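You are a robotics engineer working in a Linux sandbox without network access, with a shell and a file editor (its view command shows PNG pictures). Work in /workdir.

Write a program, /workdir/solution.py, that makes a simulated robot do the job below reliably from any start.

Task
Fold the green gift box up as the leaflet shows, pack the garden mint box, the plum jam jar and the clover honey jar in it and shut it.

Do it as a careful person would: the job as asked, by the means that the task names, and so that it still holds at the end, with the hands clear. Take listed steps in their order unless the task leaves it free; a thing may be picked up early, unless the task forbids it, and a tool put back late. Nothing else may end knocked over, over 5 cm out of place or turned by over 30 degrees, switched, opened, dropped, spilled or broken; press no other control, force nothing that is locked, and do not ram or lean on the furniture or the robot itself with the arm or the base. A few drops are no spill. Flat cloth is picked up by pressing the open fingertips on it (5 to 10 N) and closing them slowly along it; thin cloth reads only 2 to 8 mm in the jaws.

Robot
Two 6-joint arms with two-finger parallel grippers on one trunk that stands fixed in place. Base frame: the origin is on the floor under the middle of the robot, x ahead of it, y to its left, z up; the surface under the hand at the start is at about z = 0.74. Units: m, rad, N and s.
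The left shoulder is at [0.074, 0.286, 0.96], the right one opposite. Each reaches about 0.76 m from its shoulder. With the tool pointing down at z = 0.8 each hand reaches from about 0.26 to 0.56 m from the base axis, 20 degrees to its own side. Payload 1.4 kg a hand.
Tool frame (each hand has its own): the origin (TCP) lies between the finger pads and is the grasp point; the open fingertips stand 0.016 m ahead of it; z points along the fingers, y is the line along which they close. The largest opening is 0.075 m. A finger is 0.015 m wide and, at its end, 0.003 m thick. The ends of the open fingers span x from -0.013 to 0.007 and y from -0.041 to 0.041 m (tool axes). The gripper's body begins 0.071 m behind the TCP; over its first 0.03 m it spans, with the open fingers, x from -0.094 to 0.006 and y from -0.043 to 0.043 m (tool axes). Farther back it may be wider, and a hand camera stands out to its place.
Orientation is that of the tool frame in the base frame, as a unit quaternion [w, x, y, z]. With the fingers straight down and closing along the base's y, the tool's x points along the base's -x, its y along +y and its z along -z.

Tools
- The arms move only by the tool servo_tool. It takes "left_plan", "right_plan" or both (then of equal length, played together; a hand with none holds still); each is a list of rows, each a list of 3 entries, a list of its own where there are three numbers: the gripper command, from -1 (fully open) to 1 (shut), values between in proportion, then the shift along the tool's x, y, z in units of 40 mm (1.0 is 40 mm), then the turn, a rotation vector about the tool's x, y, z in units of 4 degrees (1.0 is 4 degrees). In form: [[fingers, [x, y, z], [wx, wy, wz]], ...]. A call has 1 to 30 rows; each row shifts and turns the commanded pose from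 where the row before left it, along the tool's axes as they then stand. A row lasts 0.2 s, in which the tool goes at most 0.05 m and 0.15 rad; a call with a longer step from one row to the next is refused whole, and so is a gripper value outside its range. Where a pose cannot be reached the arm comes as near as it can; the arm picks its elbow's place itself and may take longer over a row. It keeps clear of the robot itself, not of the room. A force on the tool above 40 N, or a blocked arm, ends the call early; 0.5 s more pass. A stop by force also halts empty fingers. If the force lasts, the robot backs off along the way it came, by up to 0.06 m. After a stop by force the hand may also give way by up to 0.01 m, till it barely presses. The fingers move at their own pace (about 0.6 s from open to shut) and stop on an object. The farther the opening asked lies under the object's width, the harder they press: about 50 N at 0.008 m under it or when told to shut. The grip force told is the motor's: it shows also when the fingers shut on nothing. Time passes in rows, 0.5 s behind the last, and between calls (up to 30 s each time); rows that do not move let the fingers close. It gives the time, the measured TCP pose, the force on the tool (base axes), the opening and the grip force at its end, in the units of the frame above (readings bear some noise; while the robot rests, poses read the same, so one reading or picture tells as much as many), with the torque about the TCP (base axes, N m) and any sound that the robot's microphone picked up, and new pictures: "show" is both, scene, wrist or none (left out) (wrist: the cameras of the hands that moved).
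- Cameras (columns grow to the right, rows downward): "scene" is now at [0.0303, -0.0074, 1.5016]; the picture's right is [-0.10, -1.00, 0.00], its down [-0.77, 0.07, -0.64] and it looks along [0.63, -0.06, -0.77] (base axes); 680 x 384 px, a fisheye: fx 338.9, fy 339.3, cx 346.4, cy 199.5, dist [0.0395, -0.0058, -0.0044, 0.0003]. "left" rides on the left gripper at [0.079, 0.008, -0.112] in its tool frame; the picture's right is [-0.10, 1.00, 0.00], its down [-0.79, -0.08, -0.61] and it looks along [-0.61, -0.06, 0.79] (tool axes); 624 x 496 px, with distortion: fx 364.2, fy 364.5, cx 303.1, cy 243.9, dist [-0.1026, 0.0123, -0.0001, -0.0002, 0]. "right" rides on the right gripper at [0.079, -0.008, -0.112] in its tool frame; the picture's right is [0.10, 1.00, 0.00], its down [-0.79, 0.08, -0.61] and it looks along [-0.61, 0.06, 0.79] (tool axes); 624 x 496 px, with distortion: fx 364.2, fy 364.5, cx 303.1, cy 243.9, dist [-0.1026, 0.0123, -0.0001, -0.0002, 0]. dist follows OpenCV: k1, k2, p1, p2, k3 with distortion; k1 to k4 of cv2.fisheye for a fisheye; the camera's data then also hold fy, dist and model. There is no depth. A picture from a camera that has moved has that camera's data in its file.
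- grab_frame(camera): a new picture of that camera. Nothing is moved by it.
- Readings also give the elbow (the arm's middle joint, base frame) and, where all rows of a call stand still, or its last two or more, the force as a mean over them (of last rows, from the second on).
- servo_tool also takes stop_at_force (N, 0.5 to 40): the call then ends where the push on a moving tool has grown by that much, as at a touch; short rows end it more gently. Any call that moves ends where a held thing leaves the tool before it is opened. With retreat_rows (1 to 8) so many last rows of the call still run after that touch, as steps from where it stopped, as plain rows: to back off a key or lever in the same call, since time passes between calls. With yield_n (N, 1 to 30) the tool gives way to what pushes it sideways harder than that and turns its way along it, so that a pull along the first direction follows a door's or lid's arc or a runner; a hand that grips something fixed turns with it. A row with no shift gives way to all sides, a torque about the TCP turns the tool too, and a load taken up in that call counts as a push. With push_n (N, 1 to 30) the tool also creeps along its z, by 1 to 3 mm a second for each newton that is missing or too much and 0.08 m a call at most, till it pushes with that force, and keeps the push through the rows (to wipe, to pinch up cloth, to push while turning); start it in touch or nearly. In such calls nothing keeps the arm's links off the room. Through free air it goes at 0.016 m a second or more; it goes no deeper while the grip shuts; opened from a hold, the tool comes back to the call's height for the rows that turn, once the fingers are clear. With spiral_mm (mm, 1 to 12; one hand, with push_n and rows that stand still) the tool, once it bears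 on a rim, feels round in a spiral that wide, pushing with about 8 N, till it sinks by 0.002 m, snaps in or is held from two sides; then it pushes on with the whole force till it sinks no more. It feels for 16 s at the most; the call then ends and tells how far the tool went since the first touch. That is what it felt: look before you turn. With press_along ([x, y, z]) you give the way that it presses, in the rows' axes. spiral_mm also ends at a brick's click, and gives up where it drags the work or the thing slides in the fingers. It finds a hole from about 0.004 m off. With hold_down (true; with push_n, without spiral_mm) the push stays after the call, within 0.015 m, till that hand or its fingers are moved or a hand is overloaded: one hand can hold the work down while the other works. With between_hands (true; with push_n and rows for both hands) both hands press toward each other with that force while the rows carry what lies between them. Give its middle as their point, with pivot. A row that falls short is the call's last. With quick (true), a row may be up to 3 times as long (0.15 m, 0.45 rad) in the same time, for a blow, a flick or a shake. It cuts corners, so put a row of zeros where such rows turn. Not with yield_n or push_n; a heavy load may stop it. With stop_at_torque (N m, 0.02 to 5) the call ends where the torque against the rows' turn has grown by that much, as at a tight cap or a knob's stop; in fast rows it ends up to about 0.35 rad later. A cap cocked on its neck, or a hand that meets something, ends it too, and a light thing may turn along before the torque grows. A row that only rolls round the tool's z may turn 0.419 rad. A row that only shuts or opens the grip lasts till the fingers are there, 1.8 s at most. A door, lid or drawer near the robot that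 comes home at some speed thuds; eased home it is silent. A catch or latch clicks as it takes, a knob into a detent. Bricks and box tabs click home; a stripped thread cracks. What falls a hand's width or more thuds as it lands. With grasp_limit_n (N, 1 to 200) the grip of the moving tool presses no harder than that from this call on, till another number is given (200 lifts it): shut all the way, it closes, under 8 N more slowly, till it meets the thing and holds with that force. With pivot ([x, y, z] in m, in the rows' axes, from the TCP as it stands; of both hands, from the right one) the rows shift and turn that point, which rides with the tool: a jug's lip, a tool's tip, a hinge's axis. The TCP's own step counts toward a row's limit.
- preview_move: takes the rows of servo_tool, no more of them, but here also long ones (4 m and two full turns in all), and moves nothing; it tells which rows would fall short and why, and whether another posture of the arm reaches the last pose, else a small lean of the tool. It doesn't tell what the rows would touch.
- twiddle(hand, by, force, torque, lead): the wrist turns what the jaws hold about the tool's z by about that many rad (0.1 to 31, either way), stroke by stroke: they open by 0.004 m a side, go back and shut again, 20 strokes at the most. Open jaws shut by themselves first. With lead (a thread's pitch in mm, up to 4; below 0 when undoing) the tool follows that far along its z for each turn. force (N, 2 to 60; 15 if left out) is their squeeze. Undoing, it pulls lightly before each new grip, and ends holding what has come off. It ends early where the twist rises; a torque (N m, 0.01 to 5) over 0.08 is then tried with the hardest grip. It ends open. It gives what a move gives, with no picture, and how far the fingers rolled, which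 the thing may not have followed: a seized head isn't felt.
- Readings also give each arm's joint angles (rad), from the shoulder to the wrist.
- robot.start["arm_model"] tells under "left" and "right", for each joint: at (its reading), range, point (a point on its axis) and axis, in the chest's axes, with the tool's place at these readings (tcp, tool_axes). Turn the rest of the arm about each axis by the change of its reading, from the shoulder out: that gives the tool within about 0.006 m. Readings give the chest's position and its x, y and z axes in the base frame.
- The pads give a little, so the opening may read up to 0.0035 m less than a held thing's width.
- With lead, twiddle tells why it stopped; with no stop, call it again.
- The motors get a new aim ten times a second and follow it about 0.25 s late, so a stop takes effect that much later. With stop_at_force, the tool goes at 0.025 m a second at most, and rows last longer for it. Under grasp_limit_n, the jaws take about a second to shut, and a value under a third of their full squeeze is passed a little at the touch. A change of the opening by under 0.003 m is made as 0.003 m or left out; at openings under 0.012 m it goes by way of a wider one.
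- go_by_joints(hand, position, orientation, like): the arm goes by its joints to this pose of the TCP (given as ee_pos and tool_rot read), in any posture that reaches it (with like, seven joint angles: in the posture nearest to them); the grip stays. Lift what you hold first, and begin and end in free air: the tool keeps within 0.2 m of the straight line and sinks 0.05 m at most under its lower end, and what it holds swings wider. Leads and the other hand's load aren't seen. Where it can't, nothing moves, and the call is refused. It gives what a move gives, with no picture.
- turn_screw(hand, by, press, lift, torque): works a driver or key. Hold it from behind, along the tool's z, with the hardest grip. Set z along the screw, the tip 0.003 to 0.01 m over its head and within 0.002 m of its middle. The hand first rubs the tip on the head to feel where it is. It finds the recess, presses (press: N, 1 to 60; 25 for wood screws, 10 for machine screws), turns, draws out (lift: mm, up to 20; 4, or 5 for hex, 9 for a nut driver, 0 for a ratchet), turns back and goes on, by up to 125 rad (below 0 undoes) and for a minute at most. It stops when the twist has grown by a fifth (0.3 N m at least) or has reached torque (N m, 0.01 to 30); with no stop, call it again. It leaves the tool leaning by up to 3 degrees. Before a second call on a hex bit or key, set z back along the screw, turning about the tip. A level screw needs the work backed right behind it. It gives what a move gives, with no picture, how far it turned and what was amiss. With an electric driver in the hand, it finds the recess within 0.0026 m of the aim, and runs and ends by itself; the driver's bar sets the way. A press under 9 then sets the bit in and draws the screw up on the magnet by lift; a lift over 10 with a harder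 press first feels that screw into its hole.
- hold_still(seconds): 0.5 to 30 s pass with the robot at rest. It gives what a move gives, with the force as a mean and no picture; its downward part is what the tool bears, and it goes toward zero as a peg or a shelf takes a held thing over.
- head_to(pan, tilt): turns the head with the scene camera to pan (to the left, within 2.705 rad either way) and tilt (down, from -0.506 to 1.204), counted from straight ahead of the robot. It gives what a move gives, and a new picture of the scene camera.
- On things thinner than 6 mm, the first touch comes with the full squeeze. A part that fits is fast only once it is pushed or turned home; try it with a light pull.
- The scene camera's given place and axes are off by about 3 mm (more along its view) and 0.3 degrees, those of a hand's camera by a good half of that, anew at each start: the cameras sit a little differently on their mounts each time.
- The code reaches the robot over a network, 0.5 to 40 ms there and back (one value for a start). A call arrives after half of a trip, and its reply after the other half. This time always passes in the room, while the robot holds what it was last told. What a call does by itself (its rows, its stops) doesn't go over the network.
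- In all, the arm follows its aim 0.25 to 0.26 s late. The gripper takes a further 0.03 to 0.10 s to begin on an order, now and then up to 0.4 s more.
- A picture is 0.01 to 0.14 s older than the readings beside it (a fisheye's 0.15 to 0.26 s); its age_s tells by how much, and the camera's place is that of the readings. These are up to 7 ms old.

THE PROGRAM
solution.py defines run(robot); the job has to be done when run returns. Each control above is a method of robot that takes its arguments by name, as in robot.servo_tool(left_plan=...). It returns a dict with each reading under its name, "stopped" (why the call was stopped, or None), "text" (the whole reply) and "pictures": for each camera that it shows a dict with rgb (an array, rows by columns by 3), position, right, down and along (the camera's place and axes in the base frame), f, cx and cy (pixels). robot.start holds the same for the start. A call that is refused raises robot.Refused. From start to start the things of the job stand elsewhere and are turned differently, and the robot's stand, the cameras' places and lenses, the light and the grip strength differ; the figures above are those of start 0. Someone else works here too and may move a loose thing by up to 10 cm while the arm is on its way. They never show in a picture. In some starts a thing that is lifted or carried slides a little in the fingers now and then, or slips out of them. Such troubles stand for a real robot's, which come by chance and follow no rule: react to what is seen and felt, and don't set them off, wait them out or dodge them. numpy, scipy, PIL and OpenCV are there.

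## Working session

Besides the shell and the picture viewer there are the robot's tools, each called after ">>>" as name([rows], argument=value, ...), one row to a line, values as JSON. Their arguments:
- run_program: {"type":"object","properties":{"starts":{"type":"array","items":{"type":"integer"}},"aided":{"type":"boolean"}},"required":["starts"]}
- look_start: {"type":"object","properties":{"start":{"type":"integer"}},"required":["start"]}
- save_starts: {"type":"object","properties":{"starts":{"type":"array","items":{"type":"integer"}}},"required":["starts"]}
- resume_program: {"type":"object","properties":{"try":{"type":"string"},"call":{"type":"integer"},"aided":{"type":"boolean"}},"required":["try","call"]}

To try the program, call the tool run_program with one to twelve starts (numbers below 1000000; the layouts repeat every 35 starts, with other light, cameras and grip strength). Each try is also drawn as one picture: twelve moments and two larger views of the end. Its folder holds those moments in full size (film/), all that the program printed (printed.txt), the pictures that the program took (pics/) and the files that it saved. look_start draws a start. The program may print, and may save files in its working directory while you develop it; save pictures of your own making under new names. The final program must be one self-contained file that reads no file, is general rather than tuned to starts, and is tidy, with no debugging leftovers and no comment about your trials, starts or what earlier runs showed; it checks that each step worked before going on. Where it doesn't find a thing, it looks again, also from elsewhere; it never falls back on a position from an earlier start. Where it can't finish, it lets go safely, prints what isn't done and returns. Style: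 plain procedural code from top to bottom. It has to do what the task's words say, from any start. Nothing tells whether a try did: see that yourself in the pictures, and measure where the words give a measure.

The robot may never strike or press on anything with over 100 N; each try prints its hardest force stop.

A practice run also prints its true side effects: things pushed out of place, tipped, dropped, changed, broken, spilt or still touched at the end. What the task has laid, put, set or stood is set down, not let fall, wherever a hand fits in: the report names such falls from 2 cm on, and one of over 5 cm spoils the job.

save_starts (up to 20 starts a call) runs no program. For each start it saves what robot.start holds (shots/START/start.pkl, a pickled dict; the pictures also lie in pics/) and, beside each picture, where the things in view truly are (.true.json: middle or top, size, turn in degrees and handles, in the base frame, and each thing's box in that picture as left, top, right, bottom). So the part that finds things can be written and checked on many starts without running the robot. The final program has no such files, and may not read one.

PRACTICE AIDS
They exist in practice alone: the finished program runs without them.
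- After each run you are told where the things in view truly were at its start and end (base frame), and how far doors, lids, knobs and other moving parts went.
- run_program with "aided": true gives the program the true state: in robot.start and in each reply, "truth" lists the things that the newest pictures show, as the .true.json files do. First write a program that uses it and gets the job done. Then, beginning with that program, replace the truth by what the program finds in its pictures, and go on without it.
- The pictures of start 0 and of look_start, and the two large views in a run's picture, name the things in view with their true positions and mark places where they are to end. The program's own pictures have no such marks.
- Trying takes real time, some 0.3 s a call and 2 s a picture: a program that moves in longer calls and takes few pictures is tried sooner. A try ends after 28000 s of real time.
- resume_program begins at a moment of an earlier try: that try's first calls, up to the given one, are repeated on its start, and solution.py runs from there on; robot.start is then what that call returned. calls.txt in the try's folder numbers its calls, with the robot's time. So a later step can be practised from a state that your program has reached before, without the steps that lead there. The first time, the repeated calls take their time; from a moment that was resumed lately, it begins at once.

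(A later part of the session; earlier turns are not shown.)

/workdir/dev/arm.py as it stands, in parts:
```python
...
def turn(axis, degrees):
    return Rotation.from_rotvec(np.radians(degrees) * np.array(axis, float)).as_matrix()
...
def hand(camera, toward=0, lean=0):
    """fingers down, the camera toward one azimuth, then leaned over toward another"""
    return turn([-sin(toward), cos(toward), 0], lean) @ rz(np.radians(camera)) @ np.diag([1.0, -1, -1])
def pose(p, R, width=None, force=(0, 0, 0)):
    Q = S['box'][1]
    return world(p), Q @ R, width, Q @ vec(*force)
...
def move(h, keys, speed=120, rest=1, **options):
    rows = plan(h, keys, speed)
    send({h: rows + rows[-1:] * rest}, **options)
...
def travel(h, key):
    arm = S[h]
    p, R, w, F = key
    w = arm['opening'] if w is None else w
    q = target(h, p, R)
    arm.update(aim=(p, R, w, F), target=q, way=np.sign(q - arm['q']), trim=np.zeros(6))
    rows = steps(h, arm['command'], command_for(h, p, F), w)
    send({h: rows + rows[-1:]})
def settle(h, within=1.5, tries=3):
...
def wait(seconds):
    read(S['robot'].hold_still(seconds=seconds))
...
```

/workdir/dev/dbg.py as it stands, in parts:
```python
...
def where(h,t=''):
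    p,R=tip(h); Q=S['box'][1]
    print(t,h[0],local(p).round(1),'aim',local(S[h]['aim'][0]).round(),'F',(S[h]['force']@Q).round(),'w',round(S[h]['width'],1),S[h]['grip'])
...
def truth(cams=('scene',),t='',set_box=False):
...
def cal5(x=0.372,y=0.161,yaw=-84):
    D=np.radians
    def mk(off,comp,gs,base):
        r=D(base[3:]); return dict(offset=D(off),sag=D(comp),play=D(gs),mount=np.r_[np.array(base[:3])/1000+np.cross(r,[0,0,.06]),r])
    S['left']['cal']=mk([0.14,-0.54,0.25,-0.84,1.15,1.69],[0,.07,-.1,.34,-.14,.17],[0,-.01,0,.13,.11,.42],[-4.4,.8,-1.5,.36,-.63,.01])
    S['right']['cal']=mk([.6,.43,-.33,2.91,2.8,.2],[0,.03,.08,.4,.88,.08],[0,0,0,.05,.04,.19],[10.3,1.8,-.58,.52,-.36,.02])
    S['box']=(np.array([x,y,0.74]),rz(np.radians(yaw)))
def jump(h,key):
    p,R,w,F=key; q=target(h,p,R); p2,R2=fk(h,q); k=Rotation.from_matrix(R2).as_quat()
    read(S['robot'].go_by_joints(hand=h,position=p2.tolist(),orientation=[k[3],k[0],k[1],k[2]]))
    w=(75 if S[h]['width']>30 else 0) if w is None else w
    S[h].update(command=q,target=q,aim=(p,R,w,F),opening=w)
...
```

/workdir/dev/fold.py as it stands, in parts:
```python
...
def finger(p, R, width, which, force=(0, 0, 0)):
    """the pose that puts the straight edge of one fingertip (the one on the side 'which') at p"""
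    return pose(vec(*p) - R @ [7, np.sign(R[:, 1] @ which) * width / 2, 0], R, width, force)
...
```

```bash
cd /workdir/dev; ./pr 051
```

```text
== /workdir/runs/051_start5
close l [-88.9 21.2 16.8] aim [-88. 28. 24.] F [0. -2. 22.] w 24.8 4.6
 T #2 ([0.415, 0.163, 0.741], -88.0, 0) B=84.4 F=84.4 lbe=91.5 lfe=91.5 liw=72.5 llw=17.7 low=89.9 lwt=90.2 rfe=84 rlw=-5.9
close l [-90.2 20.6 16.5] aim [-91. 28. 24.] F [0. -2. 22.] w 22.4 21.4
 T #4 ([0.415, 0.163, 0.742], -88.0, 0) B=84.2 F=84.2 lbe=89.4 lfe=89.4 liw=76.3 llw=17.7 low=89 lwt=88.4 rfe=84 rlw=-5.9
close l [-91. 21.5 18.3] aim [-93. 28. 24.] F [0. -2. 24.] w 19.2 31.3
 T #6 ([0.415, 0.163, 0.742], -88.0, 1) B=84.1 F=84.1 lbe=89.4 lfe=89.4 liw=85.2 llw=17.7 low=89 lwt=82.4 rfe=84 rlw=-5.9
close l [-91.9 21.3 18.5] aim [-96. 28. 24.] F [-1. -3. 25.] w 17.0 45.4
 T #8 ([0.415, 0.163, 0.742], -88.0, 1) B=84.1 F=84.1 lbe=89.4 lfe=89.4 liw=92.3 llw=17.7 low=89.1 lwt=77.7 rfe=84 rlw=-5.9
LEFT THE TOOL stopped in row 3 (left hand): 
up l [-92.3 27.1 31.2] aim [-95. 25. 30.] F [-0. -0. -2.] w 17.8 0.0
 T #11 ([0.412, 0.165, 0.741], -89.0, 0) B=83.8 F=84 lbe=89.5 lfe=89.5 liw=109 llw=17.7 low=89.8 lwt=69.5 rfe=84 rlw=-5.9
MARK l 11
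press l [-95.1 18.8 19.2] aim [-95. 28. 24.] F [0. -9. 26.] w 17.6 0.0
 T #13 ([0.412, 0.165, 0.741], -89.0, 0) B=83.8 F=84 lbe=89.5 lfe=89.5 liw=108.5 llw=17.7 low=89.8 lwt=70 rfe=84 rlw=-5.9
press l [-95.6 13.9 13.4] aim [-95. 28. 24.] F [-1. -6. 28.] w 17.8 0.0
 T #15 ([0.412, 0.165, 0.741], -89.0, 0) B=83.8 F=84 lbe=89.5 lfe=89.5 liw=108.4 llw=17.7 low=89.8 lwt=70.1 rfe=84 rlw=-5.9
press l [-96.9 11.2 12.] aim [-95. 28. 24.] F [-0. -7. 36.] w 17.8 0.3
 T #17 ([0.412, 0.165, 0.741], -89.0, 0) B=83.8 F=84 lbe=89.5 lfe=89.5 liw=108.2 llw=17.7 low=89.8 lwt=70.2 rfe=84 rlw=-5.9
 T #19 ([0.412, 0.165, 0.741], -89.0, 0) B=83.8 F=84 lbe=89.5 lfe=89.5 liw=108 llw=17.7 low=89.8 lwt=70.3 rfe=84 rlw=-5.9
Traceback (most recent call last):
 File "solution.py", line 464, in run
 try: main(robot)
 ~~~~^^^^^^^
 File "solution.py", line 477, in main
 move(h,[side_key(h,(95,24,19),0,0,(0,0,-40),pitch=50)],speed=30,rest=8,grasp_limit_n=4); where(h,'squeeze'); truth(('scene',))
 ~~~~^^^^^^^^^^^^^^^^^^^^^^^^^^^^^^^^^^^^^^^^^^^^^^^^^^^^^^^^^^^^^^^^^^^^^^^^^^^^^^^^^^^
 File "solution.py", line 192, in move
 send({h: rows + rows[-1:] * rest}, **options)
 ~~~~^^^^^^^^^^^^^^^^^^^^^^^^^^^^^^^^^^^^^^^^^
 File "solution.py", line 139, in send
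 raise RuntimeError(str(reply['stopped']) + ' '.join(l for l in reply['text'].split('\n') if 'reach' in l))
RuntimeError: stopped in row 3 (left hand): the force on the tool passed its limit at 45 N (the readings are from after the stop); the commanded pose is now the measured one
```

```bash
cd /workdir/dev
cat > e26.py <<'E'
def main(robot):
    cal5()
    jump('right',pose((280,-60,160),hand(-60,-30,20),0)); jump('left',pose((-40,-70,120),hand(-90),75)); wait(.5)
    truth(set_box=True)
    h='left'
    R=turn([0,1,0],12)@hand(-90)
    def key(x,z,press=0): return finger((x,-25,z),R,60,[1,0,0],(0,0,-press))
    travel(h,key(-88,50))
    for x in (-84,-89,-90.5,-92,-93.5,-95):
        move(h,[key(x,12)]); settle(h,0.7,4)
        move(h,[key(x,3,10)],speed=30,rest=2); where(h,'press'); truth((h,))
E
./mk e26.py
```

```text
sim time 18
```

>>> resume_program(try="011_start5", call=10, aided=true)

```text
start 5: the program ran to its end; ended at 53 s after 47 calls; force stops 0; side effects: gift box is still touched; picture: runs/052_start5/film.png
truly, at the start (base frame, m): green gift box middle [0.359, 0.138, 0.741], turned -82.0 degrees; garden mint box middle [0.359, -0.195, 0.758], turned 62.0 degrees; green gift box inside top [0.363, 0.138, 0.743], turned -82.0 degrees; plum jam jar middle [0.505, -0.274, 0.764], turned 62.0 degrees; clover honey jar middle [0.432, -0.234, 0.764], turned 62.0 degrees; green gift box front wall middle [0.27, 0.125, 0.741], turned to 0.0 degrees (shut 90.0, open 0.0); green gift box right front ear middle [0.288, 0.005, 0.741], turned to -0.0 degrees (shut 90.0, open 0.0); green gift box right outer wall middle [0.378, 0.009, 0.741], turned to -0.0 degrees (shut 90.0, open 0.0); green gift box right wall top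 middle [0.383, -0.026, 0.741], turned to 0.0 degrees (shut 90.0, open 0.0); green gift box back wall middle [0.449, 0.151, 0.741], turned to -0.0 degrees (shut 90.0, open 0.0); preserves tray middle [0.43, -0.233, 0.745], turned 62.0 degrees; green gift box right back ear middle [0.465, 0.03, 0.741], turned to 0.0 degrees (shut 90.0, open 0.0); green gift box right inner wall middle [0.388, -0.06, 0.741], turned to 0.0 degrees (shut 90.0, open 0.0); green gift box left front ear middle [0.253, 0.245, 0.741], turned to -0.0 degrees (shut 90.0, open 0.0); green gift box left outer wall middle [0.34, 0.266, 0.741], turned to -0.0 degrees (shut 90.0, open 0.0); green gift box left back ear middle [0.43, 0.27, 0.741], turned to 0.0 degrees (shut 90.0, open 0.0)
truly, at the end (base frame, m): green gift box middle [0.371, 0.161, 0.741], turned -84.0 degrees; garden mint box middle [0.359, -0.195, 0.758], turned 62.0 degrees; green gift box inside top [0.375, 0.161, 0.743], turned -84.0 degrees; plum jam jar middle [0.505, -0.274, 0.764], turned 62.0 degrees; clover honey jar middle [0.432, -0.234, 0.764], turned 62.0 degrees; green gift box left outer wall middle [0.359, 0.29, 0.742], turned to 0.0 degrees (shut 90.0, open 0.0); green gift box left wall top middle [0.356, 0.325, 0.742], turned to -0.0 degrees (shut 90.0, open 0.0); green gift box left front ear middle [0.271, 0.273, 0.742], turned to 0.0 degrees (shut 90.0, open 0.0); green gift box left inner wall middle [0.352, 0.359, 0.742], turned to -0.0 degrees (shut 90.0, open 0.0); green gift box left back ear middle [0.449, 0.29, 0.742], turned to 0.0 degrees (shut 90.0, open 0.0); green gift box front wall middle [0.282, 0.152, 0.742], turned to 0.0 degrees (shut 90.0, open 0.0); green gift box back wall middle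 [0.462, 0.17, 0.742], turned to 0.0 degrees (shut 90.0, open 0.0); green gift box left lid wing middle [0.54, 0.288, 0.742], turned to 0.0 degrees (shut 90.0, open 0.0); green gift box right inner wall middle [0.391, -0.037, 0.742], turned to -0.0 degrees (shut 90.0, open 0.0); preserves tray middle [0.43, -0.233, 0.745], turned 62.0 degrees; green gift box right wall top middle [0.387, -0.003, 0.742], turned to 0.0 degrees (shut 90.0, open 0.0)
truly, parts that move: green gift box front wall turns from 90 (shut) to 0 (open) degrees: 0 at the start, 0 to 0 on the way, 0 at the end; green gift box right front ear turns from 90 (shut) to 0 (open) degrees: -0 at the start, -0 to -0 on the way, 0 at the end; green gift box right outer wall turns from 90 (shut) to 0 (open) degrees: -0 at the start, -0 to -0 on the way, 0 at the end; green gift box right wall top turns from 90 (shut) to 0 (open) degrees: 0 at the start, 0 to 0 on the way, 0 at the end; green gift box back wall turns from 90 (shut) to 0 (open) degrees: -0 at the start, -0 to -0 on the way, 0 at the end; green gift box right back ear turns from 90 (shut) to 0 (open) degrees: 0 at the start, 0 to 0 on the way, 0 at the end; green gift box right inner wall turns from 90 (shut) to 0 (open) degrees: 0 at the start, 0 to 0 on the way, -0 at the end; green gift box left front ear turns from 90 (shut) to 0 (open) degrees: -0 at the start, -0 to -0 on the way, 0 at the end
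```

```bash
cd /workdir/dev; ./pr 052; python3 - <<'E'
import cv2,numpy as np,glob
fs=sorted(glob.glob('/workdir/runs/052_start5/pics/*left.png'))
ims=[]
for f in fs[-6:]:
    im=cv2.imread(f)[::-1,::-1][235:345,335:445]
    ims.append(cv2.resize((255*(im/255.)**0.7).astype(np.uint8),None,fx=4,fy=4,interpolation=cv2.INTER_CUBIC))
cv2.imwrite('t.jpg',np.vstack([np.hstack(ims[i:i+3]) for i in (0,3)]))
E
```

```text
== /workdir/runs/052_start5
 T #4 ([0.372, 0.161, 0.742], -84.0, 0)
press l [-113. -19.6 9.4] aim [-113. -18. 9.] F [-0. 1. 13.] w 59.6 0.1
 T #12 ([0.372, 0.161, 0.741], -84.0, 0)
press l [-117.8 -17.6 9.6] aim [-118. -18. 9.] F [-0. 1. 13.] w 59.6 0.0
 T #19 ([0.372, 0.161, 0.741], -84.0, 0)
press l [-118.9 -17.2 9.5] aim [-120. -18. 9.] F [-0. 1. 12.] w 59.6 0.0
 T #26 ([0.372, 0.161, 0.741], -84.0, 0)
press l [-120.4 -19. 9.5] aim [-121. -18. 9.] F [-1. 1. 13.] w 59.6 0.0
 T #33 ([0.372, 0.161, 0.741], -84.0, 0)
press l [-120.1 -15.7 9.4] aim [-123. -18. 9.] F [-1. 1. 14.] w 59.6 0.1
 T #40 ([0.371, 0.161, 0.741], -84.0, 0)
press l [-124.3 -19.8 9.9] aim [-124. -18. 9.] F [-1. 1. 12.] w 59.6 0.0
 T #47 ([0.371, 0.161, 0.741], -84.0, 0)
```

View /workdir/dev/t.jpg

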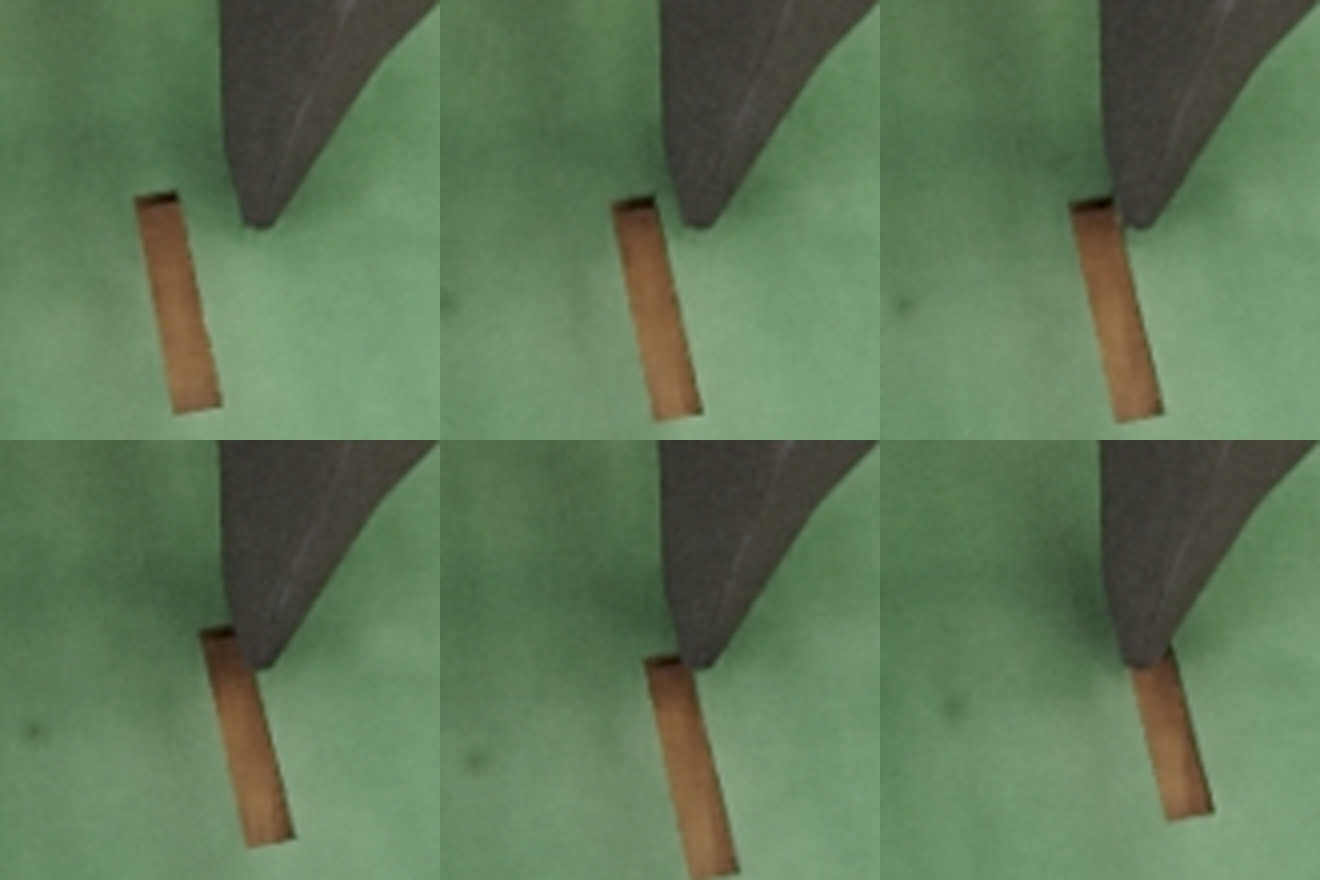

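```bash
cd /workdir/dev; sed -i 's/(x,-25,z)/(x,-38,z)/; s/(-84,-89,-90.5,-92,-93.5,-95)/(-88,-92.5,-93.5,-94.5,-95.5,-97)/' e26.py; ./mk e26.py
```

```text
sim time 18
```

>>> resume_program(try="011_start5", call=10, aided=true)

```text
start 5: the program ran to its end; ended at 53 s after 47 calls; force stops 0; side effects: gift box is still touched; picture: runs/053_start5/film.png
truly, at the start (base frame, m): green gift box middle [0.359, 0.138, 0.741], turned -82.0 degrees; garden mint box middle [0.359, -0.195, 0.758], turned 62.0 degrees; green gift box inside top [0.363, 0.138, 0.743], turned -82.0 degrees; plum jam jar middle [0.505, -0.274, 0.764], turned 62.0 degrees; clover honey jar middle [0.432, -0.234, 0.764], turned 62.0 degrees; green gift box front wall middle [0.27, 0.125, 0.741], turned to 0.0 degrees (shut 90.0, open 0.0); green gift box right front ear middle [0.288, 0.005, 0.741], turned to -0.0 degrees (shut 90.0, open 0.0); green gift box right outer wall middle [0.378, 0.009, 0.741], turned to -0.0 degrees (shut 90.0, open 0.0); green gift box right wall top middle [0.383, -0.026, 0.741], turned to 0.0 degrees (shut 90.0, open 0.0); green gift box back wall middle [0.449, 0.151, 0.741], turned to -0.0 degrees (shut 90.0, open 0.0); preserves tray middle [0.43, -0.233, 0.745], turned 62.0 degrees; green gift box right back ear middle [0.465, 0.03, 0.741], turned to 0.0 degrees (shut 90.0, open 0.0); green gift box right inner wall middle [0.388, -0.06, 0.741], turned to 0.0 degrees (shut 90.0, open 0.0); green gift box left front ear middle [0.253, 0.245, 0.741], turned to -0.0 degrees (shut 90.0, open 0.0); green gift box left outer wall middle [0.34, 0.266, 0.741], turned to -0.0 degrees (shut 90.0, open 0.0); green gift box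 left back ear middle [0.43, 0.27, 0.741], turned to 0.0 degrees (shut 90.0, open 0.0)
truly, at the end (base frame, m): green gift box middle [0.372, 0.161, 0.742], turned -84.0 degrees; garden mint box middle [0.359, -0.195, 0.758], turned 62.0 degrees; green gift box inside top [0.375, 0.161, 0.743], turned -84.0 degrees; plum jam jar middle [0.505, -0.274, 0.764], turned 62.0 degrees; clover honey jar middle [0.432, -0.234, 0.764], turned 62.0 degrees; green gift box left outer wall middle [0.359, 0.29, 0.742], turned to 0.0 degrees (shut 90.0, open 0.0); green gift box left wall top middle [0.356, 0.325, 0.742], turned to -0.0 degrees (shut 90.0, open 0.0); green gift box left front ear middle [0.271, 0.273, 0.742], turned to 0.0 degrees (shut 90.0, open 0.0); green gift box left inner wall middle [0.352, 0.359, 0.742], turned to -0.0 degrees (shut 90.0, open 0.0); green gift box left back ear middle [0.449, 0.29, 0.742], turned to 0.0 degrees (shut 90.0, open 0.0); green gift box front wall middle [0.282, 0.152, 0.742], turned to 0.0 degrees (shut 90.0, open 0.0); green gift box back wall middle [0.462, 0.17, 0.741], turned to -0.0 degrees (shut 90.0, open 0.0); green gift box right inner wall middle [0.391, -0.037, 0.742], turned to 0.0 degrees (shut 90.0, open 0.0); green gift box left lid wing middle [0.54, 0.288, 0.742], turned to 0.0 degrees (shut 90.0, open 0.0); preserves tray middle [0.43, -0.233, 0.745], turned 62.0 degrees; green gift box right wall top middle [0.387, -0.003, 0.742], turned to 0.0 degrees (shut 90.0, open 0.0)
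truly, parts that move: green gift box front wall turns from 90 (shut) to 0 (open) degrees: 0 at the start, 0 to 0 on the way, 0 at the end; green gift box right front ear turns from 90 (shut) to 0 (open) degrees: -0 at the start, -0 to -0 on the way, 0 at the end; green gift box right outer wall turns from 90 (shut) to 0 (open) degrees: -0 at the start, -0 to -0 on the way, 0 at the end; green gift box right wall top turns from 90 (shut) to 0 (open) degrees: 0 at the start, 0 to 0 on the way, 0 at the end; green gift box back wall turns from 90 (shut) to 0 (open) degrees: -0 at the start, -0 to -0 on the way, -0 at the end; green gift box right back ear turns from 90 (shut) to 0 (open) degrees: 0 at the start, 0 to 0 on the way, 0 at the end; green gift box right inner wall turns from 90 (shut) to 0 (open) degrees: 0 at the start, 0 to 0 on the way, 0 at the end; green gift box left front ear turns from 90 (shut) to 0 (open) degrees: -0 at the start, -0 to -0 on the way, 0 at the end
```

```bash
cd /workdir/dev; ./pr 053 | grep press; python3 - <<'E'
import cv2,numpy as np,glob
fs=sorted(glob.glob('/workdir/runs/053_start5/pics/*left.png'))
ims=[]
for f in fs[-6:]:
    im=cv2.imread(f)[::-1,::-1][235:325,350:440]
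    ims.append(cv2.resize((255*(im/255.)**0.7).astype(np.uint8),None,fx=4,fy=4,interpolation=cv2.INTER_CUBIC))
cv2.imwrite('t.jpg',np.vstack([np.hstack(ims[i:i+3]) for i in (0,3)]))
E
```

```text
press l [-117.4 -32.7 9.6] aim [-117. -31. 9.] F [-0. 1. 13.] w 59.6 0.1
press l [-121. -28.5 9.6] aim [-122. -31. 9.] F [-1. 0. 13.] w 59.6 0.0
press l [-122.4 -34.6 7.] aim [-123. -31. 9.] F [-1. 1. 12.] w 59.6 0.1
press l [-122.9 -31.6 6.8] aim [-124. -31. 9.] F [-1. 1. 13.] w 59.6 0.1
press l [-122.4 -30.7 6.7] aim [-125. -31. 9.] F [-1. 1. 15.] w 59.6 0.0
press l [-124.3 -27.6 9.2] aim [-126. -31. 9.] F [-1. 1. 13.] w 59.6 0.0
```

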